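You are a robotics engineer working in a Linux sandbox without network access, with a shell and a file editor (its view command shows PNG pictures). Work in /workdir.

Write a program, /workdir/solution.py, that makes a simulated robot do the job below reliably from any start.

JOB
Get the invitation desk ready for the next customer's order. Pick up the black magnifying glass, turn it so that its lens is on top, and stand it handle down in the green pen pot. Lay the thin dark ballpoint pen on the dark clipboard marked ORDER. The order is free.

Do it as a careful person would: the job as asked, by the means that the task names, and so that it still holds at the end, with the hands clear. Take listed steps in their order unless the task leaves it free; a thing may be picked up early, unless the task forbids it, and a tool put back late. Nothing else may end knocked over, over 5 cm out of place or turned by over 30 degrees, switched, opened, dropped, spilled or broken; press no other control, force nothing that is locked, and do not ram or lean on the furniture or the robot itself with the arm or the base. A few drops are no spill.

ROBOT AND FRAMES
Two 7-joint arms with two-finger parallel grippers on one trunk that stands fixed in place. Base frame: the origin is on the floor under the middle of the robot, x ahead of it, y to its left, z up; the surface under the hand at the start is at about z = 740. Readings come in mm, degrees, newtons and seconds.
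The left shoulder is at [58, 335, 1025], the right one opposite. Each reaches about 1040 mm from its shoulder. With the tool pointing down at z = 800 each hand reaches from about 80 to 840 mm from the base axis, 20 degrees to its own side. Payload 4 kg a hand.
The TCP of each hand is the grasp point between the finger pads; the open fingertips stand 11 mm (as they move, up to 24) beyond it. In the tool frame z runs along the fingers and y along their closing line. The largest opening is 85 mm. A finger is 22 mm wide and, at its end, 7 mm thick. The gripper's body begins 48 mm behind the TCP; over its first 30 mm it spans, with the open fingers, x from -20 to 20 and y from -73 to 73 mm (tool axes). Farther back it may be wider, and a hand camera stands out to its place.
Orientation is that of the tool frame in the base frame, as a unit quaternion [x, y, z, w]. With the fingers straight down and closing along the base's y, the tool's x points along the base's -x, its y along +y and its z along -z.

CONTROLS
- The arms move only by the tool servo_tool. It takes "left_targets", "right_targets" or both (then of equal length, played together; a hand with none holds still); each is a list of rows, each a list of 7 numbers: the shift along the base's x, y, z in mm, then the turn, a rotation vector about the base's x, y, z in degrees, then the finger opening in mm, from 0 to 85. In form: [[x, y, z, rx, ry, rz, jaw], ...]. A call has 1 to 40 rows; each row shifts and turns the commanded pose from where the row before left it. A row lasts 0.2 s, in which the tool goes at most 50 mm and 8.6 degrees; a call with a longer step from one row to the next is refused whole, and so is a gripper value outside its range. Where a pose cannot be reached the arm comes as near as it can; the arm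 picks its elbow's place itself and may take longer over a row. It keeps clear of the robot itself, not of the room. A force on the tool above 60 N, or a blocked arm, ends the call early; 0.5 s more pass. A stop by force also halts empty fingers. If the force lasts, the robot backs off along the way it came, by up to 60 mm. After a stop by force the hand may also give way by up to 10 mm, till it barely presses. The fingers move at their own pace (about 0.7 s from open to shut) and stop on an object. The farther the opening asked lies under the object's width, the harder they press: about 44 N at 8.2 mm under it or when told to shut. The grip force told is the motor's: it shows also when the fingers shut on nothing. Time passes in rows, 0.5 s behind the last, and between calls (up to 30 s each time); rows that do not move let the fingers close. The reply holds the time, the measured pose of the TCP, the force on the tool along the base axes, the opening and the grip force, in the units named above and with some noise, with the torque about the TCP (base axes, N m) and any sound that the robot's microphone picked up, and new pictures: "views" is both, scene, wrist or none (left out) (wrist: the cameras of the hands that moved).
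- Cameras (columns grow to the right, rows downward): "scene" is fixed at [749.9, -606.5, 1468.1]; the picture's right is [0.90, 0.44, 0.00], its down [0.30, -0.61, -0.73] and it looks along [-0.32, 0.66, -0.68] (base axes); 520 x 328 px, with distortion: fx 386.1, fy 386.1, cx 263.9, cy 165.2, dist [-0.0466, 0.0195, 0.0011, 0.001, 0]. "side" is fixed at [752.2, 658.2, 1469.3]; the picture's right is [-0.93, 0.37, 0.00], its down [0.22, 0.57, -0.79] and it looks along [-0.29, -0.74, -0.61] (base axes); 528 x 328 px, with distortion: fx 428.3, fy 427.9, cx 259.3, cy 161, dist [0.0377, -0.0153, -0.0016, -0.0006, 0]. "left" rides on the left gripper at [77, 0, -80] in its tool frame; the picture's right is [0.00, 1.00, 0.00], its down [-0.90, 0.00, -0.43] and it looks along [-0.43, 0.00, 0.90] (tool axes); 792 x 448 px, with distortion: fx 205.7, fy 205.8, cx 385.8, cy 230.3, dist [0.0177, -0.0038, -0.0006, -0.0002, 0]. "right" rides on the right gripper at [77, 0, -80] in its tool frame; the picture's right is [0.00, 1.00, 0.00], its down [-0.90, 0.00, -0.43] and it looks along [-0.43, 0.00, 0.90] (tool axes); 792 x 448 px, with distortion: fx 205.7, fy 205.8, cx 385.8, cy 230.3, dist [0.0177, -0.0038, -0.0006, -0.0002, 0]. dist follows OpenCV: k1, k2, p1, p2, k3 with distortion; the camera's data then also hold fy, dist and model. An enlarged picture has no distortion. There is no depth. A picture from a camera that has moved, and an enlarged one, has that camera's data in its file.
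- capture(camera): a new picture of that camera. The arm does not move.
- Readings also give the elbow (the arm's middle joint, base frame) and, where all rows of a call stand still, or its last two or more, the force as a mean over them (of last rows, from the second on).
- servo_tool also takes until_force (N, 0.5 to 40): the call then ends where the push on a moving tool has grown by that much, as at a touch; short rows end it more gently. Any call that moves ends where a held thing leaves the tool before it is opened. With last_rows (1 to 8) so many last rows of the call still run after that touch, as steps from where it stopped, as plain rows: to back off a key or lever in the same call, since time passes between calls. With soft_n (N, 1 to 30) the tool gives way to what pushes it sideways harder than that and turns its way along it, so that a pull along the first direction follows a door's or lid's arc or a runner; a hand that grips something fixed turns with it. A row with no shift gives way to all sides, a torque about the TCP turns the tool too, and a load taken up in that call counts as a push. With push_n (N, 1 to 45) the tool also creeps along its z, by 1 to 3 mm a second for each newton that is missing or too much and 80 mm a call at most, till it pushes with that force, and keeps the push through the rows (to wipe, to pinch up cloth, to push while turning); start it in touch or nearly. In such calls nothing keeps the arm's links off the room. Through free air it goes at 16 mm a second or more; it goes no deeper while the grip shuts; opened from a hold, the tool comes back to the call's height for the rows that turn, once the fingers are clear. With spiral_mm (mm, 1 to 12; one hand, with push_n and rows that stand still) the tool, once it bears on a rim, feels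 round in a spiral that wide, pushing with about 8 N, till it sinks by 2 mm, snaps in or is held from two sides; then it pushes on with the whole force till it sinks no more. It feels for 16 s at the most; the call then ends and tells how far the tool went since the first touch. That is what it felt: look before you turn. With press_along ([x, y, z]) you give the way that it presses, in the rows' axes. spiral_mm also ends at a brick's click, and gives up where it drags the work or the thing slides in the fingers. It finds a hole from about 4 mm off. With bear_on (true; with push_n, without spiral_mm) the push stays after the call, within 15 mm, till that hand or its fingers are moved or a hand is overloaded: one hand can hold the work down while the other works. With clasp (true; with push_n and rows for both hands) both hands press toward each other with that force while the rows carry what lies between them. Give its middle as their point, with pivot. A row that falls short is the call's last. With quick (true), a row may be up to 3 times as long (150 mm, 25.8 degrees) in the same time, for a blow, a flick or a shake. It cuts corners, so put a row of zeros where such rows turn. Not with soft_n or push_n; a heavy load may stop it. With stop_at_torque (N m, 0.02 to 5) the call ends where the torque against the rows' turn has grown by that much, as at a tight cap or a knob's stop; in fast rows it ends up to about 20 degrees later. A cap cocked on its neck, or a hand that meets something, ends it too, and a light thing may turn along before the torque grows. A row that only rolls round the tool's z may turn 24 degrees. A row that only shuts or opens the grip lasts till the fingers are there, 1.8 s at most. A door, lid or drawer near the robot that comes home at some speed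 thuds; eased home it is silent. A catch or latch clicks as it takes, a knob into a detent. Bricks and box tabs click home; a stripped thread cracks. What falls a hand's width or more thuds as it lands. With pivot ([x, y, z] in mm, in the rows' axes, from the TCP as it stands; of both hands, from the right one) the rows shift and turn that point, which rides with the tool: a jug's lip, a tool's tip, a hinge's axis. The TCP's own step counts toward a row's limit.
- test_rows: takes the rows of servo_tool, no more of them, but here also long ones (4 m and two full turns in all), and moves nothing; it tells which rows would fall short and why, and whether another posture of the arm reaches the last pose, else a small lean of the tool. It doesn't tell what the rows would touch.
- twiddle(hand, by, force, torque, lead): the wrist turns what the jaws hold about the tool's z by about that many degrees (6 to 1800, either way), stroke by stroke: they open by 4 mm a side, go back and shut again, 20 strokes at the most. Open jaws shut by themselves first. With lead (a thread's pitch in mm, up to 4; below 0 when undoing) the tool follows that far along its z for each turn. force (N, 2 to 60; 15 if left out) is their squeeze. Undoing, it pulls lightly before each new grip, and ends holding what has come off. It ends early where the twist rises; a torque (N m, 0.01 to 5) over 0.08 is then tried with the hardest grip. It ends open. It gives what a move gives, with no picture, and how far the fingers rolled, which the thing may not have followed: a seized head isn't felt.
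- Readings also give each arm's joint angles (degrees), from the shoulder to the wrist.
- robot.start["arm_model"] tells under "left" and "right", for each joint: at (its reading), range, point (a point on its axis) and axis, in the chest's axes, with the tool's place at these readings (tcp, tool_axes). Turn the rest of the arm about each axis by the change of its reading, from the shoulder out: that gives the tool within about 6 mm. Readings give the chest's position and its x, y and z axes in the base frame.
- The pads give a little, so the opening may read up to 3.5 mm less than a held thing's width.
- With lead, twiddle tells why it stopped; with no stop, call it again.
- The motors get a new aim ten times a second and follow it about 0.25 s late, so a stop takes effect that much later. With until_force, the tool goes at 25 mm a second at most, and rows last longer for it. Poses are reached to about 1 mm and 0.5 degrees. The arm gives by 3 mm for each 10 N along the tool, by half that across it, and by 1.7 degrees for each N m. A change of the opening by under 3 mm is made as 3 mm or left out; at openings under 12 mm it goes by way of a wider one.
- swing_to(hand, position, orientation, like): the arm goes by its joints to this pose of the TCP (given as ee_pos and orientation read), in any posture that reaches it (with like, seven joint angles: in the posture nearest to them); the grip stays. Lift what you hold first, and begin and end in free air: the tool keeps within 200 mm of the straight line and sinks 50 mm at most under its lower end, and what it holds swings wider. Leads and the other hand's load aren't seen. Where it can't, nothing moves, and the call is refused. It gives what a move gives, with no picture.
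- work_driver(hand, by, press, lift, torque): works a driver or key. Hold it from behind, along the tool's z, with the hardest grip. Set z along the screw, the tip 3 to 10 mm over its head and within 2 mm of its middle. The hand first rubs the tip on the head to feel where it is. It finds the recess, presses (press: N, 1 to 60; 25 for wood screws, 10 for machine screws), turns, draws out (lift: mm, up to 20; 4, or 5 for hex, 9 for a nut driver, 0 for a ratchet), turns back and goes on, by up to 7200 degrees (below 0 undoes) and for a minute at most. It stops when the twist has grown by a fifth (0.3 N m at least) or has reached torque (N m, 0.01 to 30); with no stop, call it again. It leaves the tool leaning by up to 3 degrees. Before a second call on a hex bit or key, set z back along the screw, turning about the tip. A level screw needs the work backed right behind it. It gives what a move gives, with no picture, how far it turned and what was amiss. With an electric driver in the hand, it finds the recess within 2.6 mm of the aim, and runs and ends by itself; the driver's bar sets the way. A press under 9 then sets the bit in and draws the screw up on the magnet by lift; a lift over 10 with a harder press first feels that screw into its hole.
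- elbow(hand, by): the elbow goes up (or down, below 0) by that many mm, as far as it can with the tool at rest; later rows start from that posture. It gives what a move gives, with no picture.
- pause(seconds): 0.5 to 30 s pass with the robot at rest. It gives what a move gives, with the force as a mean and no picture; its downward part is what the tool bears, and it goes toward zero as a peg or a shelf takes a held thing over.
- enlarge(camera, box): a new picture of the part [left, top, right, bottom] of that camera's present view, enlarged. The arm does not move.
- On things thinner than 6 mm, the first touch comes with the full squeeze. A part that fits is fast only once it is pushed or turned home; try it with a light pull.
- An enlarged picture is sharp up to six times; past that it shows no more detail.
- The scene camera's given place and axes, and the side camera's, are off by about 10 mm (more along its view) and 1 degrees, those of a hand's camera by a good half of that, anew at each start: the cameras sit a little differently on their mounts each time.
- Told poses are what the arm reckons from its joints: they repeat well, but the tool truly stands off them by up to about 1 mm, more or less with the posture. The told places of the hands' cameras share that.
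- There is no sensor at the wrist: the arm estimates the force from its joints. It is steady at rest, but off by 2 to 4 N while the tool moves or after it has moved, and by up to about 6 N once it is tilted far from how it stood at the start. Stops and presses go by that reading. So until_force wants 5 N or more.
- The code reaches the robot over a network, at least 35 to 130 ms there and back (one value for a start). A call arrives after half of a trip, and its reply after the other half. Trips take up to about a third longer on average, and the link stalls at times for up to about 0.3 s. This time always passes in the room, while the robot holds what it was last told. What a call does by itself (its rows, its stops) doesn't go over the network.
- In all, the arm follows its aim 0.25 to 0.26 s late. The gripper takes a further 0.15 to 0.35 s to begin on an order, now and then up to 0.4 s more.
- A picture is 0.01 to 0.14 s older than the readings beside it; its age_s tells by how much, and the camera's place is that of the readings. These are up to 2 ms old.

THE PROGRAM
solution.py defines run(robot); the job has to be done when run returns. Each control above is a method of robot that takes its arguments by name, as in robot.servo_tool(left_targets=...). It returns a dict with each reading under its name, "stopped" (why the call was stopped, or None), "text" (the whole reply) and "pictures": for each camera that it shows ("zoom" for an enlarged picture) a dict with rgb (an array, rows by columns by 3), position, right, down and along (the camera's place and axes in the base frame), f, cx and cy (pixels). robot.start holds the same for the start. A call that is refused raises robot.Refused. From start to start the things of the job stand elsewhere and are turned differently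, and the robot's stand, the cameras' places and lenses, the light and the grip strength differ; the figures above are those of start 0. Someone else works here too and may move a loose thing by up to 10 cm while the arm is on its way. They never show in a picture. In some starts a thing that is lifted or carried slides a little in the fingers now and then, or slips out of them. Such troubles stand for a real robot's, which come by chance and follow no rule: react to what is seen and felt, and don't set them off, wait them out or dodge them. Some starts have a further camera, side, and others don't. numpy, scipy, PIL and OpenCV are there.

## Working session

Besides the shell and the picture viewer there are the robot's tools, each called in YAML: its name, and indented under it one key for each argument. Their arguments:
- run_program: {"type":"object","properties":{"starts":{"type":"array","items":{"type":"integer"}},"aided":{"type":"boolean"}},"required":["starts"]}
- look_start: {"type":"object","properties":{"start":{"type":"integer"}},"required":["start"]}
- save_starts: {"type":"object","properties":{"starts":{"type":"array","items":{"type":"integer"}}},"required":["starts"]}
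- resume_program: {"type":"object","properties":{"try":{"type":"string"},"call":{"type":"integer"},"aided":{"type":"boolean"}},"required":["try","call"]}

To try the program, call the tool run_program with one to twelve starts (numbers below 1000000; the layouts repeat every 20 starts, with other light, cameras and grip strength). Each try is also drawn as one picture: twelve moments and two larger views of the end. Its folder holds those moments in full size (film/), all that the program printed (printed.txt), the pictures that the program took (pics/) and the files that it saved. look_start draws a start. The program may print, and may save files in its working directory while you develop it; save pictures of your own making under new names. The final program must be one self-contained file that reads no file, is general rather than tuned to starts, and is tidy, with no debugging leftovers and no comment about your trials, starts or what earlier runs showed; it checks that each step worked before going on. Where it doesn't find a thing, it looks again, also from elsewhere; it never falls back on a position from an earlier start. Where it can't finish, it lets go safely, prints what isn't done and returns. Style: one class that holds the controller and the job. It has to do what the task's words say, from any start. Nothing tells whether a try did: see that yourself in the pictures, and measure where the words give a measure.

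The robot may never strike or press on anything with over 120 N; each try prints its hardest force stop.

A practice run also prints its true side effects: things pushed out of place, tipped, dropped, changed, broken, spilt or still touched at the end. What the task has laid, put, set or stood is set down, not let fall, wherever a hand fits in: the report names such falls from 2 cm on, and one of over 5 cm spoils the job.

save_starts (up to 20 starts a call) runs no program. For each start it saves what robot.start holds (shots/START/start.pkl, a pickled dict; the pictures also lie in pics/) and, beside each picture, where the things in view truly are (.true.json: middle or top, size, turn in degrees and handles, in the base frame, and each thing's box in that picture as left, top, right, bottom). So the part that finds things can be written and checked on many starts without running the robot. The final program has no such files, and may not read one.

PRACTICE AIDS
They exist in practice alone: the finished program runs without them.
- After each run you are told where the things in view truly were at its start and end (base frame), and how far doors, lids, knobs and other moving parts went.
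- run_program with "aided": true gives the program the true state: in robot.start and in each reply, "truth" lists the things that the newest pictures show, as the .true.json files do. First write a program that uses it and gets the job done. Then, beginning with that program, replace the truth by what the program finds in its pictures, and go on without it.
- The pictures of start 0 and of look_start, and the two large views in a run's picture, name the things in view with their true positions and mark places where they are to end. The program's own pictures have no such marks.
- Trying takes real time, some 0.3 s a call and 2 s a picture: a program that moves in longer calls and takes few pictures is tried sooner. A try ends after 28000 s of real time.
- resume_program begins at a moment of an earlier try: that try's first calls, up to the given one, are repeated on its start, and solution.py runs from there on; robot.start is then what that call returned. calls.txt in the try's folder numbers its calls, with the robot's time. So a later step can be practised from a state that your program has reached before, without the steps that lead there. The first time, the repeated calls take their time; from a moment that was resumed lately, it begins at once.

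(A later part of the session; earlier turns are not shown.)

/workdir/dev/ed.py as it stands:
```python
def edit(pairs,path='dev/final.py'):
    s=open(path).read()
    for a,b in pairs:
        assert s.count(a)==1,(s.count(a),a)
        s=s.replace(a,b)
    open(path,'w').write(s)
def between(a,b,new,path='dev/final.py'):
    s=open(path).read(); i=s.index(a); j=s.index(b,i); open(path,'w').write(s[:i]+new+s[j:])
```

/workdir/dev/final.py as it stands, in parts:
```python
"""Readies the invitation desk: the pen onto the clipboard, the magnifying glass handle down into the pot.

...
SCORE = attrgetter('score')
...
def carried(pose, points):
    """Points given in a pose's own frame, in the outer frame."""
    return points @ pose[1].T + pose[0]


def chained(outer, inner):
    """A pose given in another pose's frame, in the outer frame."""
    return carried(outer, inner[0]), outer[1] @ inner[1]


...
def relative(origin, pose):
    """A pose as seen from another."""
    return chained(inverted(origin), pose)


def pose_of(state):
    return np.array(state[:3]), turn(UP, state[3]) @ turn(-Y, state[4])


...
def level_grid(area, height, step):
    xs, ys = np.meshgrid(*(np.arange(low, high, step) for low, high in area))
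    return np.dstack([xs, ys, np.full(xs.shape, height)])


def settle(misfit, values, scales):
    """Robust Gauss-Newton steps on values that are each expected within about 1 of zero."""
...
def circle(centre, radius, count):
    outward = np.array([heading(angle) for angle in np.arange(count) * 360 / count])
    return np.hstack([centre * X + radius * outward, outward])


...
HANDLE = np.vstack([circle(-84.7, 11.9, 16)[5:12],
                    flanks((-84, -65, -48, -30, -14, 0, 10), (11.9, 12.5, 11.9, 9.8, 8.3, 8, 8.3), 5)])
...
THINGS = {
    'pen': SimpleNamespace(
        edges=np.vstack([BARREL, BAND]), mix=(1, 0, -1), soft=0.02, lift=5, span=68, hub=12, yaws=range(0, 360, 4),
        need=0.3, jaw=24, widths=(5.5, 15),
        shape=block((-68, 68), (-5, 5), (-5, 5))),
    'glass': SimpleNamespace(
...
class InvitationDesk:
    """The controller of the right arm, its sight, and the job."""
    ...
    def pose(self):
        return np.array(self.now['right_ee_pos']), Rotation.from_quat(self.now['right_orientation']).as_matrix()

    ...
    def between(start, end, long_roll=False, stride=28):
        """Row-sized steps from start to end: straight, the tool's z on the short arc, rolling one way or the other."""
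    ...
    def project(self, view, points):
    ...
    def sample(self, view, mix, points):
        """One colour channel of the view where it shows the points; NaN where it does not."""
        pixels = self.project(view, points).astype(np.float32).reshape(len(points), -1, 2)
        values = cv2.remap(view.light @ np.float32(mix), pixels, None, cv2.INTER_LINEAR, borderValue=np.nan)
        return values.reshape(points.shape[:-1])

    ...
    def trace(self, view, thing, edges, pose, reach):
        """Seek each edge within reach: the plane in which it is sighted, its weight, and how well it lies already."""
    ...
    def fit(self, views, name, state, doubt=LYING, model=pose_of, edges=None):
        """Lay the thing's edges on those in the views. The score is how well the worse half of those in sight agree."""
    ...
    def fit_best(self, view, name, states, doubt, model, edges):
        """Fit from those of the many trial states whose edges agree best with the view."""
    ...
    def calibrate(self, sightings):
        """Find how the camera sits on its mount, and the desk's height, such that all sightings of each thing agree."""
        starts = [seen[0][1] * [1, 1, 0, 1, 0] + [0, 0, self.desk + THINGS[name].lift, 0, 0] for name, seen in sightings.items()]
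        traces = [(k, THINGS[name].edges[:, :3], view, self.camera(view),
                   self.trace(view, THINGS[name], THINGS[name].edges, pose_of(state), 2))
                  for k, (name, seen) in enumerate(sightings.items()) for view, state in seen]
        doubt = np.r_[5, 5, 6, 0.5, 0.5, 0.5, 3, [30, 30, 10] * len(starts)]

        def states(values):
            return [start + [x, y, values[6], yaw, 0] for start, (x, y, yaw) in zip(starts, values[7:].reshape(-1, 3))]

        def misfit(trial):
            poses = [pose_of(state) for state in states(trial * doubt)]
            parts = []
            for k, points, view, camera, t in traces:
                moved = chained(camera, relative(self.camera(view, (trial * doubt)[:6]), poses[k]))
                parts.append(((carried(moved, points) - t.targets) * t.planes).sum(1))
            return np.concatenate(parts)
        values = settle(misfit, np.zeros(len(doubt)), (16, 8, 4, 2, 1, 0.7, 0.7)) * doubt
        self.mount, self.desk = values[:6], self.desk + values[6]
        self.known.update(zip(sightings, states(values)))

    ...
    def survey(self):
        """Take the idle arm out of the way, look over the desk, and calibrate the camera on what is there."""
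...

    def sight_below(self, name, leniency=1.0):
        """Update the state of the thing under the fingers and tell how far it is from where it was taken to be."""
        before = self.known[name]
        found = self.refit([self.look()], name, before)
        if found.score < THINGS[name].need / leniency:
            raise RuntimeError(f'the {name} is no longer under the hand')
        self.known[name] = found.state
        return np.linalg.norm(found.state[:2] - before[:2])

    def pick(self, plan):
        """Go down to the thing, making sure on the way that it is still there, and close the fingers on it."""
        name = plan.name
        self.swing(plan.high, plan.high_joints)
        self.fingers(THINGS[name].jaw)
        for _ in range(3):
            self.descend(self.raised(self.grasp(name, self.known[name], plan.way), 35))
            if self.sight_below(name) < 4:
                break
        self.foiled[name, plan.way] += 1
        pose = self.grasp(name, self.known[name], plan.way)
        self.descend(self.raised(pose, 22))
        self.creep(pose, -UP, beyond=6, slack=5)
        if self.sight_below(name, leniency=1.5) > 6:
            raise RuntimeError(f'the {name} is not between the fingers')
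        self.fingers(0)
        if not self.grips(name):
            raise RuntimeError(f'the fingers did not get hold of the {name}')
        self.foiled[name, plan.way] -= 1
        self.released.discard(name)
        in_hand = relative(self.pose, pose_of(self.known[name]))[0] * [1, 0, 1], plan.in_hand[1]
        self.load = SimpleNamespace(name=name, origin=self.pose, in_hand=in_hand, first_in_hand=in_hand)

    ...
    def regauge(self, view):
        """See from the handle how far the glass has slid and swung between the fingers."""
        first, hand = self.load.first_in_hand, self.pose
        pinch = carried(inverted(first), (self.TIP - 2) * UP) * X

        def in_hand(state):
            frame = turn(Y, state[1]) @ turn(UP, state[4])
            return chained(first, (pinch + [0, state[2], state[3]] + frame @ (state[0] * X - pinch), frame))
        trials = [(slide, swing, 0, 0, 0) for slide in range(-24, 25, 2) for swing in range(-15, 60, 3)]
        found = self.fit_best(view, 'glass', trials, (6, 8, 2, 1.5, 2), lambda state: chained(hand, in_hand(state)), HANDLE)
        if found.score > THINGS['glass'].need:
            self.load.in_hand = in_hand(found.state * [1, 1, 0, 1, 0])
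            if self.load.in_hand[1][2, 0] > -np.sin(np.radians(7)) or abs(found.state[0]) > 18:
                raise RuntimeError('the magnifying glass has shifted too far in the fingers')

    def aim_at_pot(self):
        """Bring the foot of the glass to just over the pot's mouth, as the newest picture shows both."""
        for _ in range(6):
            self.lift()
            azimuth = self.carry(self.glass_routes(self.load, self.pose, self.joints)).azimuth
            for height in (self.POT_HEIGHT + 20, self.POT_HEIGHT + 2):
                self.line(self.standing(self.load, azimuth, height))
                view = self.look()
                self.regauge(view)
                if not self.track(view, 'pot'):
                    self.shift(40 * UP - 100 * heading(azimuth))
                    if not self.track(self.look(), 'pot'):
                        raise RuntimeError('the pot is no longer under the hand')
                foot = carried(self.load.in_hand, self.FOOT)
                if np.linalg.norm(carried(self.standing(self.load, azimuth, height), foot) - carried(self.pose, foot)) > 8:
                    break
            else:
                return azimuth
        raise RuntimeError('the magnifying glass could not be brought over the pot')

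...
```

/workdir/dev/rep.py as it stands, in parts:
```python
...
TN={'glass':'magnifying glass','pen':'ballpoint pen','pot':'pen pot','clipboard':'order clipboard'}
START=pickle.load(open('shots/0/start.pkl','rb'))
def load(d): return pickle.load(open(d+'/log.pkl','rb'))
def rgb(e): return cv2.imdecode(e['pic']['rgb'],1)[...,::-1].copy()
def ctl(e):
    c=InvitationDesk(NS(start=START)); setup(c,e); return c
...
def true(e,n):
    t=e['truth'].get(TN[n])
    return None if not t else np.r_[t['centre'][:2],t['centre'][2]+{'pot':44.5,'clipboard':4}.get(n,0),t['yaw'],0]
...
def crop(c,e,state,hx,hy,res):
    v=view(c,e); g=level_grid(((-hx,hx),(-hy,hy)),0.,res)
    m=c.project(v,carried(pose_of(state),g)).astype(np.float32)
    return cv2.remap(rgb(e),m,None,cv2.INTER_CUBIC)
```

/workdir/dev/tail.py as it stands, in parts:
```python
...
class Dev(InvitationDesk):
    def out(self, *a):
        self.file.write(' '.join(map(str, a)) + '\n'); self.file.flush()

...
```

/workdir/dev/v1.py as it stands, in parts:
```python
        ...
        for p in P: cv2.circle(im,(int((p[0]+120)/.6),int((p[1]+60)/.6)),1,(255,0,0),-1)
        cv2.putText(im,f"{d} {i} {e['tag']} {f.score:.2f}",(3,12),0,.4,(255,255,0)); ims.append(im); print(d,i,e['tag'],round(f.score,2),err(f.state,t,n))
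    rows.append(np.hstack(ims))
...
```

```bash
cd /workdir && cat > dev/cal2.py <<'EOF'
import sys; sys.path.insert(0,'dev')
from rep import *
import final, os
class Stop(Exception): pass
def sightings(d):
    f=d+'/sight.pkl'; L=load(d); views=None
    c=InvitationDesk(NS(start=START,swing_to=lambda **k:L[0]['now'])); views=[view(c,e) for e in L[:6]]
    if not os.path.exists(f):
        c.lookouts=lambda:views
        def cal(s): pickle.dump({n:[([v is w for w in views].index(True),st) for v,st in x] for n,x in s.items()},open(f,'wb')); raise Stop
        c.calibrate=cal
        try: c.survey()
        except Stop: pass
    return L,{n:[(views[i],st) for i,st in x] for n,x in pickle.load(open(f,'rb')).items()}
class C(InvitationDesk):
    def calibrate(self, sightings):
        starts = [seen[0][1] * [1, 1, 0, 1, 0] + [0, 0, 740 + THINGS[name].lift, 0, 0] for name, seen in sightings.items()]
        traces = [(k, THINGS[name].edges[:, :3], view, self.camera(view), self.trace(view, THINGS[name], THINGS[name].edges, pose_of(state), 2))
                  for k, (name, seen) in enumerate(sightings.items()) for view, state in seen]
        doubt = np.r_[self.D, [30, 30, 10] * len(starts)]
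        def states(values):
            return [start + [x, y, values[6], yaw, 0] for start, (x, y, yaw) in zip(starts, values[7:].reshape(-1, 3))]
        def misfit(trial):
            poses = [pose_of(state) for state in states(trial * doubt)]
            parts = []
            for k, points, view, camera, t in traces:
                moved = chained(camera, relative(self.camera(view, (trial * doubt)[:6]), poses[k]))
                parts.append(((carried(moved, points) - t.targets) * t.planes).sum(1))
            return np.concatenate(parts)
        values = settle(misfit, np.zeros(len(doubt)), (16, 8, 4, 2, 1, 0.7, 0.7)) * doubt
        self.mount, self.desk = values[:6], 740 + values[6]
        self.known.update(zip(sightings, states(values)))
Ds=[(5,5,6,.5,.5,.5,3),(5,5,6,.5,.5,.5,.4),(1.5,1.5,2,.15,.15,.15,.4),(1.5,1.5,2,.15,.15,.15,.15)]
tot=[[] for _ in Ds]
for d in sys.argv[1:]:
    L,S0=sightings(d); line=d[5:]
    for j,D in enumerate(Ds):
        c=C(NS(start=START)); c.D=D; S=S0
        for n,x in S.items():
            if n=='clipboard':
                for _,st in x: st[3]=x[0][1][3]+(st[3]-x[0][1][3]+90)%180-90
        for _ in range(3):
            c.calibrate(S); S={n:[(v,c.fit([v],n,c.known[n]).state) for v,_ in x] for n,x in S.items()}
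        E=[]
        for e in L[6:]:
            for n in {'sight_below':('pen','glass'),'aim_at_pot':('pot',)}.get(e['tag'],()):
                t=true(e,n)
                if t is not None and n in e['known'] and np.linalg.norm(t[:2]-e['known'][n][:2])<15 and (n=='pot' or np.linalg.norm(t[:2]-e['now']['right_ee_pos'][:2])<40):
                    s=t.copy(); s[2]+=c.desk-740; f=c.fit([view(c,e)],n,s); E.append(np.linalg.norm(f.state[:2]-t[:2]))
        tot[j]+=E; line+=f' | z{c.desk-740:+.1f} mz{c.mount[2]:+.1f} e{np.mean(E):.1f}/{np.max(E):.1f}'
    print(line,flush=True)
print([(round(np.mean(t),2),round(np.max(t),1)) for t in tot])
EOF
python dev/cal2.py runs/007_start{0,2,3,5} & python dev/cal2.py runs/007_start{6,7} runs/006_start{11,13}; wait
```

```text
007_start0 | z-0.4 mz+9.5 e1.8/2.3 | z-0.0 mz+9.2 e1.7/2.1 | z+0.3 mz+8.9 e1.5/2.1 | z+0.0 mz+9.2 e1.6/2.2
007_start6 | z+4.1 mz-3.5 e3.5/4.7 | z+0.4 mz-0.3 e1.8/2.3 | z+0.5 mz-0.4 e1.9/2.2 | z+0.1 mz+0.0 e1.7/2.2
007_start2 | z-1.3 mz-2.7 e1.5/2.4 | z-0.1 mz-3.7 e1.1/1.7 | z-0.2 mz-3.6 e1.2/1.7 | z-0.0 mz-3.7 e1.2/1.7
007_start7 | z+0.8 mz+1.6 e2.1/2.8 | z+0.1 mz+2.3 e1.8/2.3 | z+0.1 mz+2.2 e1.8/2.3 | z+0.0 mz+2.3 e1.7/2.3
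007_start3 | z-0.4 mz-5.4 e3.0/4.8 | z-0.0 mz-5.7 e3.1/4.9 | z-0.3 mz-5.4 e3.0/4.8 | z-0.0 mz-5.7 e3.1/4.9
006_start11 | z-0.3 mz+5.4 e1.3/1.6 | z-0.0 mz+5.1 e1.3/1.7 | z+0.1 mz+5.1 e1.3/1.6 | z+0.0 mz+5.1 e1.3/1.6
007_start5 | z-1.4 mz+2.8 e1.3/2.4 | z-0.1 mz+1.6 e1.0/1.5 | z-0.1 mz+1.7 e1.1/1.5 | z-0.0 mz+1.6 e1.1/1.4
[(np.float64(1.93), np.float64(4.8)), (np.float64(1.74), np.float64(4.9)), (np.float64(1.74), np.float64(4.8)), (np.float64(1.77), np.float64(4.9))]
006_start13 | z-0.9 mz-0.9 e2.6/3.5 | z-0.1 mz-1.6 e2.4/3.5 | z-0.1 mz-1.6 e2.3/3.6 | z-0.0 mz-1.7 e2.3/3.6
[(np.float64(2.39), np.float64(4.7)), (np.float64(1.94), np.float64(3.5)), (np.float64(1.93), np.float64(3.6)), (np.float64(1.89), np.float64(3.6))]
```

```bash
cd /workdir && python - <<'EOF'
import sys; sys.path.insert(0,'dev')
from ed import *
edit([("doubt = np.r_[5, 5, 6, 0.5, 0.5, 0.5, 3, ", "doubt = np.r_[5, 5, 6, 0.5, 0.5, 0.5, 0.5, ")])
EOF
sed -n '/stand_glass f/,/GAUGE/p' runs/007_start3/dev.txt; cat > dev/g1.py <<'EOF'
import sys; sys.path.insert(0,'dev')
from rep import *
ims=[]
for d in sys.argv[1:]:
    L=load(d)
    for i,e in enumerate(L):
        if e['tag'] in('stand_glass','aim_at_pot') and e['load']:
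            c=ctl(e); v=view(c,e); log=[]
            fit=c.fit
            def f(*a,**k):
                r=fit(*a,**k); log.append(r); return r
            c.fit=f
            try: c.regauge(v)
            except RuntimeError as x: print(x)
            t=e['truth'].get(TN['glass']); p=chained(c.pose,c.load.in_hand); b=max(log,key=SCORE)
            print(d[5:],i,e['tag'][:5],round(b.score,2),b.state,'err',p[0]-t['centre'],'tilt',np.degrees(np.arcsin(abs(p[1][2,0]))).round(1),t['tilt'])
            if len(sys.argv)==2:
                im=np.clip(rgb(e)*1.4,0,255).astype(np.uint8)
                for q in c.project(v,carried(p,HANDLE[:,:3])): cv2.circle(im,tuple(int(x) for x in q),1,(255,0,0),-1)
                ims.append(im[:,236:536])
if ims: cv2.imwrite('dev/t.jpg',np.hstack(ims)[...,::-1])
EOF
python dev/g1.py runs/007_start3
```

```text
  look 32 stand_glass f206
      fit glass v[32] score 0.73 seen 0.78 [-7.9 11.8  1.3 -0.1 -1.7] 
      fit glass v[32] score 0.56 seen 0.80 [-11.3  19.1   1.7  -0.   -1.2] 
      fit glass v[32] score 0.32 seen 0.80 [-25.5  36.9   2.8   0.3   1.2] 
      fit glass v[32] score 0.73 seen 0.78 [-8.5 11.   1.3 -0.  -1.7] 
  GAUGE centre err [ 3.6 -9.2 -0.1] tilt est 11.0 true 0
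007_start3 32 stand 0.71 [-9.2 10.1  1.4  0.1 -1.5] err [ 3.8 -9.8  0.1] tilt 10.1 0
007_start3 33 aim_a 0.94 [-0.2  2.5  1.4 -0.1 -0.7] err [-0.3 -0.4 -0.6] tilt 83.4 83
007_start3 34 aim_a 0.9 [-0.3  1.2  1.6  0.1 -0.6] err [ 0.3 -0.4 -0.9] tilt 83.2 82
007_start3 35 aim_a 0.94 [-1.6  0.9  1.9  0.  -0.3] err [-0.1 -0.9 -2.4] tilt 83.6 82
```

View /workdir/dev/t.jpg

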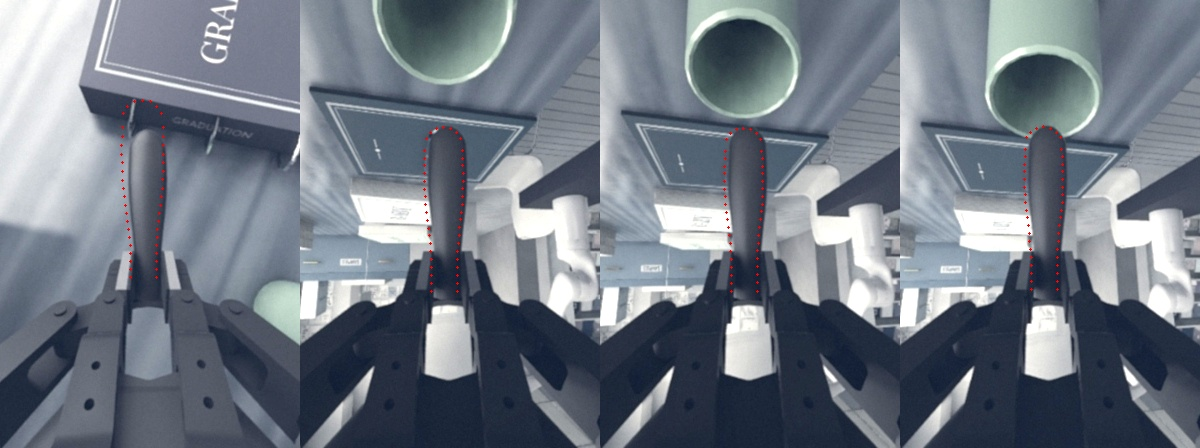

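```bash
cd /workdir && cat > dev/e5.py <<'EOF'
import sys; sys.path.insert(0,'dev')
from ed import *
between("        trials = [(slide, swing, 0, 0, 0)", "    def aim_at_pot(self):", '''        trials = [(slide, swing, 0, 0, 0) for slide in range(-24, 25, 2) for swing in range(-15, 60, 3)]
        as_before, anew = (self.fit_best(view, 'glass', states, (6, 8, 2, 1.5, 2),
                                         lambda state: chained(hand, in_hand(state)), HANDLE)
                           for states in ([self.load.slip], trials))
        found = anew if anew.score > as_before.score + 0.08 else as_before
        if found.score > THINGS['glass'].need:
            self.load.slip = found.state * [1, 1, 0, 1, 0]
            self.load.in_hand = in_hand(self.load.slip)
            if self.load.in_hand[1][2, 0] > -np.sin(np.radians(7)) or abs(found.state[0]) > 18:
                raise RuntimeError('the magnifying glass has shifted too far in the fingers')

''')
edit([("in_hand=in_hand, first_in_hand=in_hand)", "in_hand=in_hand, first_in_hand=in_hand, slip=np.zeros(5))")])
EOF
python dev/e5.py; sed -i 's/c.load=e\[.load.\] and NS(\*\*e\[.load.\])/c.load=e["load"] and NS(**{"slip":np.zeros(5),**e["load"]})/' dev/rep.py; python dev/g1.py runs/007_start{3,0} ; cat dev/final.py dev/tail.py > solution.py
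```

```text
007_start3 32 stand 0.73 [ 0.5 -0.7  2.1 -0.  -0.3] err [ 0.1 -0.9 -0.1] tilt 0.7 0
007_start3 33 aim_a 0.94 [-0.2  2.5  1.4 -0.1 -0.7] err [-0.2 -0.7 -0.8] tilt 83.8 83
007_start3 34 aim_a 0.9 [-0.3  1.2  1.6  0.1 -0.6] err [ 0.3 -0.3 -0.6] tilt 82.9 82
007_start3 35 aim_a 0.94 [-1.6  0.9  1.9  0.  -0.3] err [-0.1 -0.8 -1.9] tilt 83.1 82
007_start0 22 stand 0.97 [-2.2  0.2 -0.2  0.5  0.2] err [ 1.8  0.4 -0.2] tilt 2.2 2
007_start0 23 aim_a 0.9 [-3.9 -3.3  0.9  0.8 -0.1] err [ 0.6  0.9 -1.6] tilt 82.5 80
007_start0 24 aim_a 0.86 [-2.9 -2.8  0.9  0.7 -0.2] err [ 0.1  1.7 -1.8] tilt 78.5 76
```

run_program:
  starts: [28,29,30,34,35,36,37,39,21,24,32,38]
  aided: true

```text
start 28: the program ran to its end; ended at 238 s after 119 calls; force stops 0; side effects: none; picture: runs/008_start28/film.png
truly, at the start (base frame, mm): magnifying glass middle [714.0, -77.0, 749.0], turned 2.0 degrees; pen pot middle [453.0, -329.0, 785.0], turned 48.0 degrees; ballpoint pen middle [411.0, -155.0, 745.0], turned -132.0 degrees; order clipboard middle [540.0, 140.0, 744.0], turned -90.0 degrees
truly, at the end (base frame, mm): magnifying glass middle [450.0, -307.0, 832.0], turned 99.0 degrees; pen pot middle [453.0, -329.0, 785.0], turned 48.0 degrees; ballpoint pen middle [540.0, 143.0, 753.0], turned -120.0 degrees; order clipboard middle [540.0, 140.0, 744.0], turned -90.0 degrees; invitation sample album middle [697.0, -435.0, 762.0], turned -80.0 degrees; invitation sample album middle [552.0, 515.0, 762.0], turned -98.0 degrees
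Trouble: the pen is no longer under the hand.
The desk is ready.
t 237.8 calls 119 looks 40 cpu 31

start 29: the program ran to its end; ended at 253 s after 124 calls; force stops 0; side effects: none; picture: runs/008_start29/film.png
truly, at the start (base frame, mm): magnifying glass middle [728.0, -106.0, 749.0], turned 0.0 degrees; pen pot middle [500.0, -358.0, 785.0], turned 25.0 degrees; ballpoint pen middle [552.0, -120.0, 745.0], turned -159.0 degrees; order clipboard middle [533.0, 83.0, 744.0], turned 87.0 degrees; invitation sample album middle [747.0, -485.0, 762.0], turned -80.0 degrees
truly, at the end (base frame, mm): magnifying glass middle [509.0, -337.0, 832.0], turned 74.0 degrees; pen pot middle [500.0, -358.0, 785.0], turned 25.0 degrees; ballpoint pen middle [535.0, 82.0, 753.0], turned -150.0 degrees; order clipboard middle [533.0, 83.0, 744.0], turned 87.0 degrees; invitation sample album middle [747.0, -485.0, 762.0], turned -80.0 degrees; invitation sample album middle [602.0, 465.0, 762.0], turned -98.0 degrees
Trouble: the glass is no longer under the hand.
The desk is ready.
t 252.8 calls 124 looks 42 cpu 33

start 30: the program ran to its end; ended at 226 s after 126 calls; force stops 0; side effects: none; picture: runs/008_start30/film.png
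truly, at the start (base frame, mm): magnifying glass middle [670.0, -185.0, 749.0], turned -21.0 degrees; pen pot middle [510.0, -320.0, 785.0], turned 93.0 degrees; ballpoint pen middle [476.0, -227.0, 745.0], turned 157.0 degrees; order clipboard middle [537.0, 69.0, 744.0], turned -4.0 degrees
truly, at the end (base frame, mm): magnifying glass middle [512.0, -342.0, 832.0], turned -84.0 degrees; pen pot middle [510.0, -320.0, 785.0], turned 93.0 degrees; ballpoint pen middle [538.0, 69.0, 753.0], turned 180.0 degrees; order clipboard middle [537.0, 69.0, 744.0], turned -4.0 degrees; invitation sample album middle [602.0, 465.0, 762.0], turned -98.0 degrees
Trouble: the pen is no longer under the hand.
Trouble: the glass slipped out of the fingers.
The desk is ready.
t 226.2 calls 126 looks 43 cpu 29

start 34: the program ran to its end; ended at 185 s after 98 calls; force stops 0; side effects: none; picture: runs/008_start34/film.png
truly, at the start (base frame, mm): magnifying glass middle [724.0, -112.0, 749.0], turned -95.0 degrees; pen pot middle [563.0, -132.0, 785.0], turned -4.0 degrees; ballpoint pen middle [461.0, -201.0, 745.0], turned -71.0 degrees; order clipboard middle [468.0, 154.0, 744.0], turned -91.0 degrees; invitation sample album middle [697.0, -435.0, 762.0], turned -80.0 degrees
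truly, at the end (base frame, mm): magnifying glass middle [559.0, -110.0, 832.0], turned 102.0 degrees; pen pot middle [563.0, -132.0, 785.0], turned -4.0 degrees; ballpoint pen middle [468.0, 153.0, 753.0], turned -60.0 degrees; order clipboard middle [468.0, 154.0, 744.0], turned -91.0 degrees; invitation sample album middle [697.0, -435.0, 762.0], turned -80.0 degrees; invitation sample album middle [552.0, 515.0, 762.0], turned -98.0 degrees
Trouble: the pen is no longer under the hand.
The desk is ready.
t 184.6 calls 98 looks 35 cpu 29

start 35: the program ran to its end; ended at 202 s after 104 calls; force stops 0; side effects: none; picture: runs/008_start35/film.png
truly, at the start (base frame, mm): magnifying glass middle [554.0, -176.0, 749.0], turned -4.0 degrees; pen pot middle [463.0, -406.0, 785.0], turned -8.0 degrees; ballpoint pen middle [384.0, -210.0, 745.0], turned 126.0 degrees; order clipboard middle [583.0, 85.0, 744.0], turned 88.0 degrees; invitation sample album middle [697.0, -485.0, 762.0], turned -80.0 degrees; stamp offer sign middle [960.0, 52.0, 1050.0], turned -78.0 degrees
truly, at the end (base frame, mm): magnifying glass middle [462.0, -428.0, 832.0], turned -101.0 degrees; pen pot middle [463.0, -406.0, 785.0], turned -8.0 degrees; ballpoint pen middle [584.0, 87.0, 753.0], turned 120.0 degrees; order clipboard middle [583.0, 85.0, 744.0], turned 88.0 degrees; invitation sample album middle [697.0, -485.0, 762.0], turned -80.0 degrees; invitation sample album middle [552.0, 465.0, 762.0], turned -98.0 degrees
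Trouble: the pen is no longer under the hand.
The desk is ready.
t 202.0 calls 104 looks 37 cpu 27

start 36: the program ran to its end; ended at 205 s after 98 calls; force stops 0; side effects: none; picture: runs/008_start36/film.png
truly, at the start (base frame, mm): magnifying glass middle [674.0, -150.0, 749.0], turned -93.0 degrees; pen pot middle [553.0, -198.0, 785.0], turned -142.0 degrees; ballpoint pen middle [404.0, -260.0, 745.0], turned 46.0 degrees; order clipboard middle [540.0, 90.0, 744.0], turned -90.0 degrees; stamp offer sign middle [960.0, 52.0, 1050.0], turned -78.0 degrees; invitation sample album middle [697.0, -485.0, 762.0], turned -80.0 degrees
truly, at the end (base frame, mm): magnifying glass middle [546.0, -177.0, 832.0], turned 108.0 degrees; pen pot middle [553.0, -198.0, 785.0], turned -142.0 degrees; ballpoint pen middle [540.0, 89.0, 753.0], turned 60.0 degrees; order clipboard middle [540.0, 90.0, 744.0], turned -90.0 degrees; invitation sample album middle [697.0, -485.0, 762.0], turned -80.0 degrees; invitation sample album middle [552.0, 465.0, 762.0], turned -98.0 degrees
Trouble: the pen is no longer under the hand.
The desk is ready.
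t 205.0 calls 98 looks 35 cpu 28

start 37: the program ran to its end; ended at 181 s after 87 calls; force stops 0; side effects: none; picture: runs/008_start37/film.png
truly, at the start (base frame, mm): magnifying glass middle [644.0, -109.0, 749.0], turned -66.0 degrees; pen pot middle [423.0, -292.0, 785.0], turned 126.0 degrees; ballpoint pen middle [473.0, -127.0, 745.0], turned 26.0 degrees; order clipboard middle [502.0, 132.0, 744.0], turned 90.0 degrees; stamp offer sign middle [960.0, 102.0, 1050.0], turned -78.0 degrees; invitation sample album middle [697.0, -435.0, 762.0], turned -80.0 degrees
truly, at the end (base frame, mm): magnifying glass middle [422.0, -270.0, 832.0], turned 93.0 degrees; pen pot middle [423.0, -292.0, 785.0], turned 126.0 degrees; ballpoint pen middle [501.0, 132.0, 753.0], turned 30.0 degrees; order clipboard middle [502.0, 132.0, 744.0], turned 90.0 degrees; invitation sample album middle [697.0, -435.0, 762.0], turned -80.0 degrees; invitation sample album middle [552.0, 515.0, 762.0], turned -98.0 degrees
The desk is ready.
t 180.5 calls 87 looks 31 cpu 27

start 39: the program ran to its end; ended at 331 s after 189 calls; force stops 0; side effects: none; picture: runs/008_start39/film.png
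truly, at the start (base frame, mm): magnifying glass middle [834.0, -152.0, 749.0], turned -95.0 degrees; pen pot middle [499.0, -362.0, 785.0], turned -153.0 degrees; ballpoint pen middle [670.0, -115.0, 745.0], turned -55.0 degrees; order clipboard middle [590.0, 90.0, 744.0], turned -90.0 degrees
truly, at the end (base frame, mm): magnifying glass middle [500.0, -340.0, 832.0], turned 79.0 degrees; pen pot middle [499.0, -362.0, 785.0], turned -153.0 degrees; ballpoint pen middle [589.0, 89.0, 753.0], turned -30.0 degrees; order clipboard middle [590.0, 90.0, 744.0], turned -90.0 degrees; invitation sample album middle [747.0, -485.0, 762.0], turned -80.0 degrees; invitation sample album middle [602.0, 465.0, 762.0], turned -98.0 degrees
Trouble: the glass is not between the fingers.
Trouble: the glass is not between the fingers.
Trouble: the glass is not between the fingers.
Trouble: the glass is not between the fingers.
The desk is ready.
t 330.7 calls 189 looks 66 cpu 34

start 21: the program ran to its end; ended at 197 s after 100 calls; force stops 0; side effects: none; picture: runs/008_start21/film.png
truly, at the start (base frame, mm): magnifying glass middle [723.0, -143.0, 749.0], turned 168.0 degrees; pen pot middle [515.0, -49.0, 785.0], turned 99.0 degrees; ballpoint pen middle [447.0, -227.0, 745.0], turned -85.0 degrees; order clipboard middle [492.0, 164.0, 744.0], turned -84.0 degrees; invitation sample album middle [697.0, -435.0, 762.0], turned -80.0 degrees
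truly, at the end (base frame, mm): magnifying glass middle [538.0, -54.0, 832.0], turned -18.0 degrees; pen pot middle [515.0, -49.0, 785.0], turned 99.0 degrees; ballpoint pen middle [492.0, 165.0, 753.0], turned -60.0 degrees; order clipboard middle [492.0, 164.0, 744.0], turned -84.0 degrees; invitation sample album middle [552.0, 515.0, 762.0], turned -98.0 degrees
Trouble: the glass is no longer under the hand.
The desk is ready.
t 196.3 calls 100 looks 36 cpu 28

start 24: the program ran to its end; ended at 260 s after 136 calls; force stops 0; side effects: none; picture: runs/008_start24/film.png
truly, at the start (base frame, mm): magnifying glass middle [700.0, -120.0, 749.0], turned -90.0 degrees; pen pot middle [560.0, -84.0, 785.0], turned 152.0 degrees; ballpoint pen middle [408.0, -321.0, 745.0], turned -146.0 degrees; order clipboard middle [590.0, 140.0, 744.0], turned -99.0 degrees; invitation sample album middle [697.0, -435.0, 762.0], turned -80.0 degrees
truly, at the end (base frame, mm): magnifying glass middle [558.0, -62.0, 832.0], turned 98.0 degrees; pen pot middle [560.0, -84.0, 785.0], turned 152.0 degrees; ballpoint pen middle [588.0, 139.0, 753.0], turned -120.0 degrees; order clipboard middle [590.0, 140.0, 744.0], turned -99.0 degrees; invitation sample album middle [697.0, -435.0, 762.0], turned -80.0 degrees; invitation sample album middle [552.0, 515.0, 762.0], turned -98.0 degrees
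Trouble: the glass slipped out of the fingers.
Trouble: the glass slipped out of the fingers.
The desk is ready.
t 260.1 calls 136 looks 45 cpu 31

start 32: the program ran to its end; ended at 188 s after 98 calls; force stops 0; side effects: none; picture: runs/008_start32/film.png
truly, at the start (base frame, mm): magnifying glass middle [703.0, -156.0, 749.0], turned 174.0 degrees; pen pot middle [415.0, -197.0, 785.0], turned 104.0 degrees; ballpoint pen middle [399.0, -28.0, 745.0], turned 154.0 degrees; order clipboard middle [540.0, 140.0, 744.0], turned -90.0 degrees
truly, at the end (base frame, mm): magnifying glass middle [423.0, -218.0, 832.0], turned -68.0 degrees; pen pot middle [415.0, -197.0, 785.0], turned 104.0 degrees; ballpoint pen middle [538.0, 139.0, 753.0], turned 30.0 degrees; order clipboard middle [540.0, 140.0, 744.0], turned -90.0 degrees; invitation sample album middle [552.0, 515.0, 762.0], turned -98.0 degrees
Trouble: the pen is no longer under the hand.
The desk is ready.
t 187.8 calls 98 looks 35 cpu 28

start 38: the program ran to its end; ended at 172 s after 87 calls; force stops 0; side effects: none; picture: runs/008_start38/film.png
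truly, at the start (base frame, mm): magnifying glass middle [752.0, -153.0, 749.0], turned -171.0 degrees; pen pot middle [381.0, -59.0, 785.0], turned 173.0 degrees; ballpoint pen middle [507.0, -40.0, 745.0], turned -154.0 degrees; order clipboard middle [540.0, 140.0, 744.0], turned -90.0 degrees
truly, at the end (base frame, mm): magnifying glass middle [398.0, -73.0, 832.0], turned -40.0 degrees; pen pot middle [381.0, -59.0, 785.0], turned 173.0 degrees; ballpoint pen middle [541.0, 140.0, 753.0], turned -150.0 degrees; order clipboard middle [540.0, 140.0, 744.0], turned -90.0 degrees; invitation sample album middle [552.0, 515.0, 762.0], turned -98.0 degrees
The desk is ready.
t 171.3 calls 87 looks 31 cpu 27
```

```bash
cd /workdir && python dev/sum.py runs/008_start{39,24,30} | cut -c1-700; sed -n '/PICK glass/,/TROUBLE/p' runs/008_start39/dev.txt | head -22 | cut -c1-200
```

```text
== runs/008_start39
  CAL [ 0.1  4.7  0.7  0.4  0.2 -0.1] 738.9 {'clipboard': 6, 'glass': 4, 'pot': 4} [('clipboard', 'err[-1.4 -0.2 -1.1 -0.1] tilt0'), ('glass', 'err[-7.   0.9 -1.1  4.2] tilt0'), ('pot', 'err[-1.2 -0.2 -1.1  0. ] tilt0')]
  inspe:pen 0.77 inspe:pen2 0.93[-0.2 -1.4 -4.2 0.1] 
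  PICK pen (0, 0, 0, 0) [ 669.3 -116. 743.9 305.1 0. ] sight:pen 0.75 sight:pen 0.63 lay_p:cli 0.93 
  RELEASE pen inspe:pen 0.60[-0.8 -2.2 -9.1 -2.8] inspe:pen2 0.81 pen_l:cli 0.91 inspe:pot 0.92 inspe:gla 0.73[-5.3 1.9 -1.1 3.5] inspe:gla2 0.71 
  PICK glass (0, 30, 6, 0) [ 832.5 -151.2 747.9 263.5 0. ] sight:gla 0.64[-7.7 0. -1.1 -4.8] sight:gla 0.72 sight:gla 0.59[-7. 4.3 -1.1 -0.3] sight:gla 0.74 
  TROUBLE the glass is not between the fingers inspe:pot 0.92 inspe:gla 0.73[-7.1 2.3 -1.1 4.7] inspe:gla2 0.71 
  PICK glass (0, 25, 6, 0) [ 831.3 -151.1 747.9 264.1 0. ] sight:gla 0.55[-7.5 3.2 -1.1 -1.6] sight:gla 0.72 sight:gla 0.55[-7.6 3.4 -1.1 -0. ] sight:gla 0.74 
  TROUBLE the glass is not between the fingers inspe:pot 0.92 inspe:gla 0.74[-6.3 2. -1.1 3.5] inspe:gla2 0.72[-5.8 2.3 -2.5 2.3] 
  PICK glass (0, 15, 12, 0) [ 822.1 -150. 747.9 271.7 0. ] sight:gla 0.63[-7. 1.8 -1.1 1. ] sight:gla 0.76 
  TROUBLE the glass is not between the fingers inspe:pot 0.92 inspe:gla 0.75[-7.1 2.3 -1.1 4. ] inspe:gla2 0.72 
  PICK glass (0, 35, 6, 0) [ 827.6 -150.9 747.9 266.2 0. ] sight:gla 0.57[-7.7 0.5 -1.1 -5. ] sight:gla 0.66[-8.4 0.3 -1.1 -5.6] sight:gla 0.74 
  TROUBLE the glass is not between the fingers inspe:pot 0.91 inspe:gla 0.74[-6.9 1.8 -1.1 4.2] inspe:gla2 0.72[-7.5 1.8 -1.1 4.3] 
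  PICK glass (180, -15, -12, 0) [ 820.5 -150.2 747.9 272.3 0. ] sight:gla 0.77 sight:gla 0.81 sight:gla 0.77 
  RELEASE glass inspe:gla 0.74 inspe:gla2 0.80 
  PICK glass (0, 30, 0, 0) [ 819. -151.4 747.9 212.8 0. ] sight:gla 0.68 sight:gla 0.77 stand:gla 0.79  G [-1.1 -0.8 -0.6] 0.4 true 0; aim_a:gla 0.89  G [ 0.1 0.6 -1.5] 82.3 true 82; aim_a:pot 0.82 aim_a:gla 0.89  G [ 0.1 1.1 -1.4] 82.2 true 81; aim_a:pot 0.61 
  RELEASE glass glass:pot 0.65 glass:gla 0.91 inspe:pen 0.64[-1.3 -2.3 -9.1 -2.8] inspe:pen2 0.81 pen_l:cli 0.89 glass:pot 0.66 glass:gla 0.91
== runs/008_start24
  CAL [-0.8  2.6 17.  -0.4  0.2  0.1] 739.7 {'glass': 6, 'pot': 6} [('glass', 'err[-4.6  2.1 -0.3  3.3] tilt0'), ('pot', 'err[-0.1  1.  -0.3  0. ] tilt0')]
  inspe:cli 0.91 inspe:pen 0.79 inspe:pen2 0.96 
  PICK pen (0, 0, 0, 0) [ 407.7 -320.3 744.7 213.9 0. ] sight:pen 0.84 sight:pen 0.81 lay_p:cli 0.93 
  RELEASE pen inspe:pen 0.60[ 1.3 0.9 -8.3 0.8] inspe:pen2 0.90 pen_l:cli 0.88 inspe:pot 0.93 inspe:gla 0.76[-5.2 3.3 -0.3 3.6] inspe:gla2 0.83 
  PICK glass (0, 30, 0, 0) [ 699.5 -117.2 748.7 269.4 0. ] sight:gla 0.70 sight:gla 0.78 
  TROUBLE the glass slipped out of the fingers 
  RELEASE glass inspe:pot 0.93 inspe:gla 0.72[-5. 3.5 -0.3 4.1] inspe:gla2 0.80 
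  PICK glass (0, 30, 0, 0) [697.6 -97.5 748.7 267.6 0. ] sight:gla 0.65 sight:gla 0.71[-0.9 6.7 -0.3 -0.2] 
  TROUBLE the glass slipped out of the fingers 
  RELEASE glass inspe:pot 0.93 inspe:gla 0.75[-4.8 3.4 -0.3 4.3] inspe:gla2 0.81 
  PICK glass (0, 30, 0, 0) [698.5 -94.6 748.7 266.5 0. ] sight:gla 0.71 sight:gla 0.72[-0.7 4.8 -0.3 0.1] stand:gla 0.97  G [0. 2.4 0.1] 0.1 true 0; aim_a:gla 0.97  G [ 0. -2.9 -1.9] 77.0 true 74; aim_a:pot 0.60 aim_a:gla 0.95  G [ 0.1 -3. -1.4] 81.5 true 78; aim_a:pot 0.53 
  RELEASE glass glass:pot 0.58 glass:gla 0.86 inspe:pen 0.58[ 1. 0.9 -8.3 0.2] inspe:pen2 0.90 pen_l:cli 0.86 glass:pot 0.58 glass:gla 0.84
== runs/008_start30
  CAL [-1.1 -0.5 -2.6 -0.2 -0.6  0.4] 739.3 {'clipboard': 6, 'glass': 5, 'pot': 4} [('clipboard', 'err[ 1.   0.5 -0.7 -0.2] tilt0'), ('glass', 'err[-0.8  1.5 -0.7 -0.2] tilt0'), ('pot', 'err[ 1.5  0.6 -0.7  0. ] tilt0')]
  inspe:pen 0.64 inspe:pen2 0.94 
  PICK pen (180, 0, 0, 0) [ 477.6 -225.7 744.3 156.8 0. ] sight:pen 0.11[-45.7 31. -0.7 -3.8] 
  TROUBLE the pen is no longer under the hand inspe:pen 0.62 inspe:pen2 0.89 
  PICK pen (180, -15, 0, 40) [ 523.1 -257.1 744.3 156.6 0. ] sight:pen 0.35 sight:pen 0.29 lay_p:cli 0.76 
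  RELEASE pen inspe:pen 0.45[ 0.7 -1.1 -8.7 -8.5] inspe:pen2 0.83 pen_l:cli 0.84 inspe:pot 0.90 inspe:gla 0.72 inspe:gla2 0.88 
  PICK glass (0, 20, 0, 0) [ 668.4 -182.7 748.3 339.1 0. ] sight:gla 0.78 sight:gla 0.68 
  TROUBLE the glass slipped out of the fingers 
  RELEASE glass inspe:pot 0.90 inspe:gla 0.71 inspe:gla2 0.87 
  PICK glass (0, 20, 0, 0) [ 663.1 -178. 748.3 338.8 0. ] sight:gla 0.73 sight:gla 0.69 sight:gla 0.72 stand:gla 0.97  G [ 1.1 -0.1 -0.4] 1.1 true 0; aim_a:gla 0.89  G [ 1.5 6.7 -2. ] 80.8 true 73; aim_a:pot 0.79 aim_a:gla 0.71  G [-1.2 6.4 -3.2] 83.0 true 73; aim_a:pot 0.84 aim_a:gla 0.71  G [-1.2 7.3 -3.7] 83.0 true 72; aim_a:pot 0.65 
  RELEASE glass glass:pot 0.64 glass:gla 0.87 inspe:pen 0.38[ 0.6 -0.6 -8.7 -4.9] inspe:pen2 0.82 pen_l:cli 0.80 glass:pot 0.57 glass:gla 0.87
PICK glass (0, 30, 6, 0) [ 832.5 -151.2  747.9  263.5    0. ]
   #53 swing n0 t103.4 [ 812.5 -153.4  918.7] q[ -4  74 -53  17  23  82  76] w85.1 g0.0 F[-1.7 -2.2  0.4]  
   #54 servo n1 t104.8 [ 812.5 -153.8  918.8] q[ -4  74 -53  17  23  82  76] w31.5 g0.1 F[-1.7 -2.2  0.4]  
   #55 servo n5 t110.1 [ 829.4 -153.8  804.1] q[ -4  82 -51  18  23  74  80] w31.5 g0.1 F[-2.5  0.4  2.7]  
  look 20 sight_below f206
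      fit glass v[20] score 0.64 seen 0.45 [ 826.3 -152.   747.9  260.2    0. ] err[-7.7  0.  -1.1 -4.8] tilt0
      fit glass v[20] score 0.33 seen 0.51 [ 833.7 -148.4  747.9  259.2    0. ] err[-0.3  3.6 -1.1 -5.8] tilt0
      fit glass v[20] score 0.62 seen 0.45 [ 826.7 -147.3  747.9  264.2    0. ] err[-7.3  4.7 -1.1 -0.8] tilt0
   #57 servo n1 t111.0 [ 821.6 -154.   802. ] q[ -7  79 -50  29  23  66  74] w31.5 g0.1 F[ 0.  -0.6  0.7]  
  look 21 sight_below f206
      fit glass v[21] score 0.66 seen 0.50 [ 826.3 -152.   747.9  260.     0. ] err[-7.7  0.  -1.1 -5. ] tilt0
      fit glass v[21] score 0.72 seen 0.47 [ 833.3 -152.8  747.9  265.1    0. ] err[-0.7 -0.8 -1.1  0.1] tilt0
      fit glass v[21] score 0.55 seen 0.49 [ 826.3 -149.7  747.9  265.4    0. ] err[-7.7  2.3 -1.1  0.4] tilt0
   #59 servo n1 t112.0 [ 830.2 -155.3  803.8] q[ -3  84 -52  14  22  76  82] w31.5 g0.0 F[-2.3 -1.4  1.4]  
  look 22 sight_below f206
      fit glass v[22] score 0.53 seen 0.48 [ 826.2 -151.8  747.9  260.5    0. ] err[-7.8  0.2 -1.1 -4.5] tilt0
      fit glass v[22] score 0.45 seen 0.51 [ 833.2 -150.2  747.9  262.3    0. ] err[-0.8  1.8 -1.1 -2.7] tilt0
      fit glass v[22] score 0.59 seen 0.46 [ 827.  -147.7  747.9  264.7    0. ] err[-7.   4.3 -1.1 -0.3] tilt0
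   #61 servo n1 t113.2 [ 823.6 -149.5  790.2] q[ -4  83 -51  20  23  72  81] w31.5 g0.1 F[-1.1 -0.9  2.1]  
   #62 servo n10 t116.1 [ 824.2 -149.7  767.8] q[ -4  85 -51  19  22  71  82] w31.9 g0.0 F[-3.2 -0.7  3.6] stopped in row 10 (right hand): the force on the tool changed by as much as was asked; the co
   #63 servo n1 t116.8 [ 824.5 -149.9  768.7] q[ -4  85 -51  20  22  71  82] w31.5 g0.0 F[-2.2 -0.3  1.6]  
  look 23 sight_below f206
```

View /workdir/runs/008_start39/film.png

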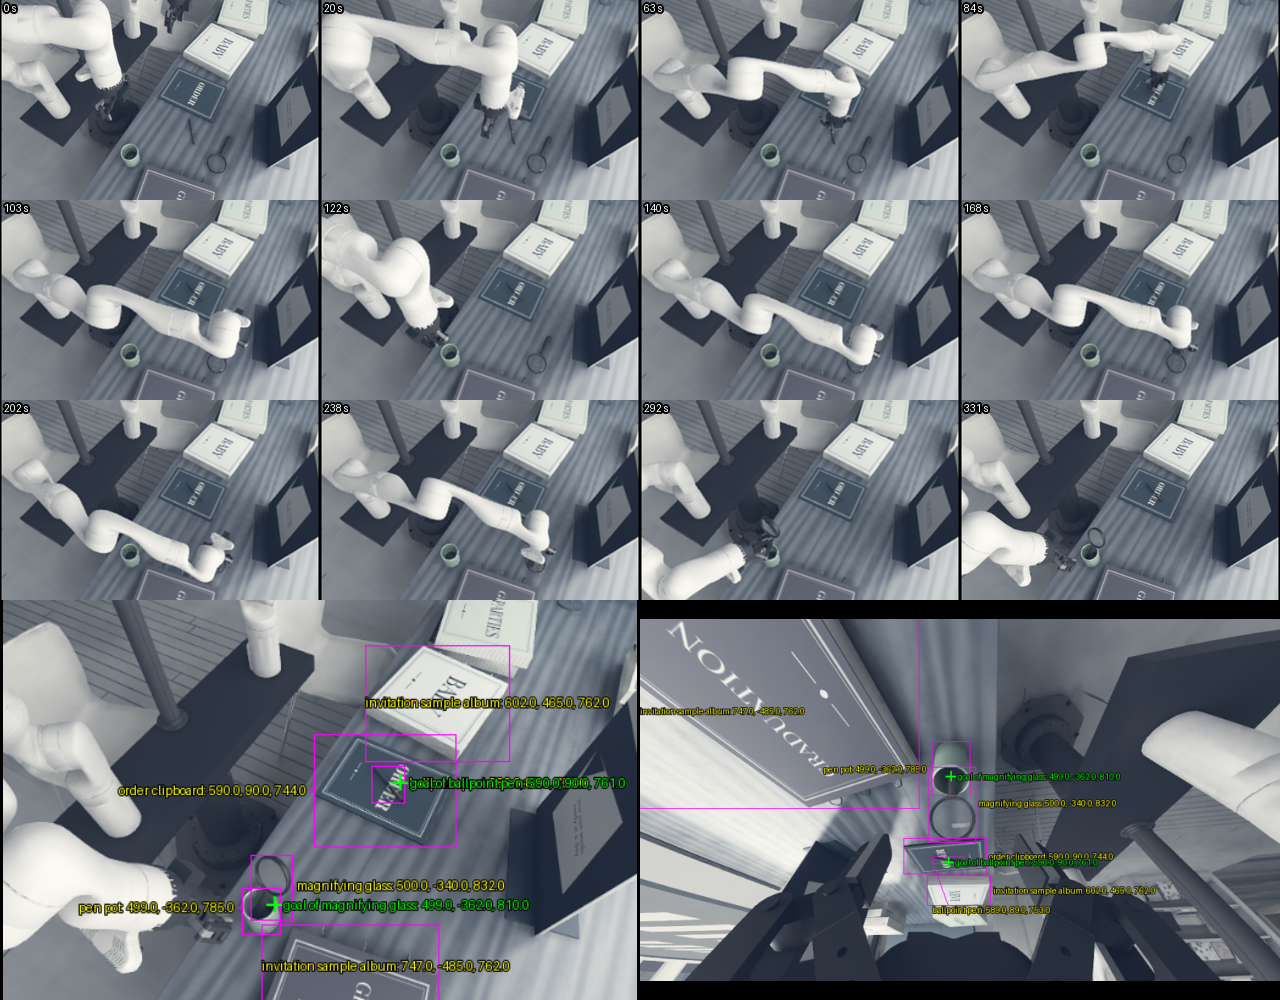

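```bash
cd /workdir && cat > dev/v2.py <<'EOF'
import sys; sys.path.insert(0,'dev')
from rep import *
rows=[]; n=sys.argv[1]
for spec in sys.argv[2:]:
    d,idx=spec.split(':'); L=load('runs/'+d)
    for i in map(int,idx.split(',')):
        e=L[i]; c=ctl(L[i if i>5 else 6]); c.now=e['now']; t=true(e,n); v=view(c,e)
        im=crop(c,e,t,110,45,0.55); im=np.clip(im*(230/np.percentile(im,99)),0,255).astype(np.uint8)
        g=carried(pose_of(t),level_grid(((-110,110),(-45,45)),0.,0.55)); out=[im]
        for mix in (THINGS[n].mix,(-1,0,1)):
            a=cv2.GaussianBlur(c.sample(v,mix,g),(0,0),1); lo,hi=np.nanpercentile(a,[1,97]); a=np.nan_to_num(np.clip((a-lo)/(hi-lo),0,1))
            out.append(cv2.cvtColor((a*255).astype(np.uint8),cv2.COLOR_GRAY2RGB))
        for p in THINGS[n].edges[:,:3]: cv2.circle(im,(int((p[0]+110)/.55),int((p[1]+45)/.55)),0,(255,0,0),-1)
        cv2.putText(im,f"{d} {i} {e['tag']}",(3,12),0,.4,(255,255,0)); rows.append(np.hstack(out))
cv2.imwrite('dev/t.jpg',np.vstack(rows)[...,::-1])
EOF
python dev/v2.py glass 008_start39:17,18,20,23 008_start24:17 007_start5:22
```

```text
(no output)
```

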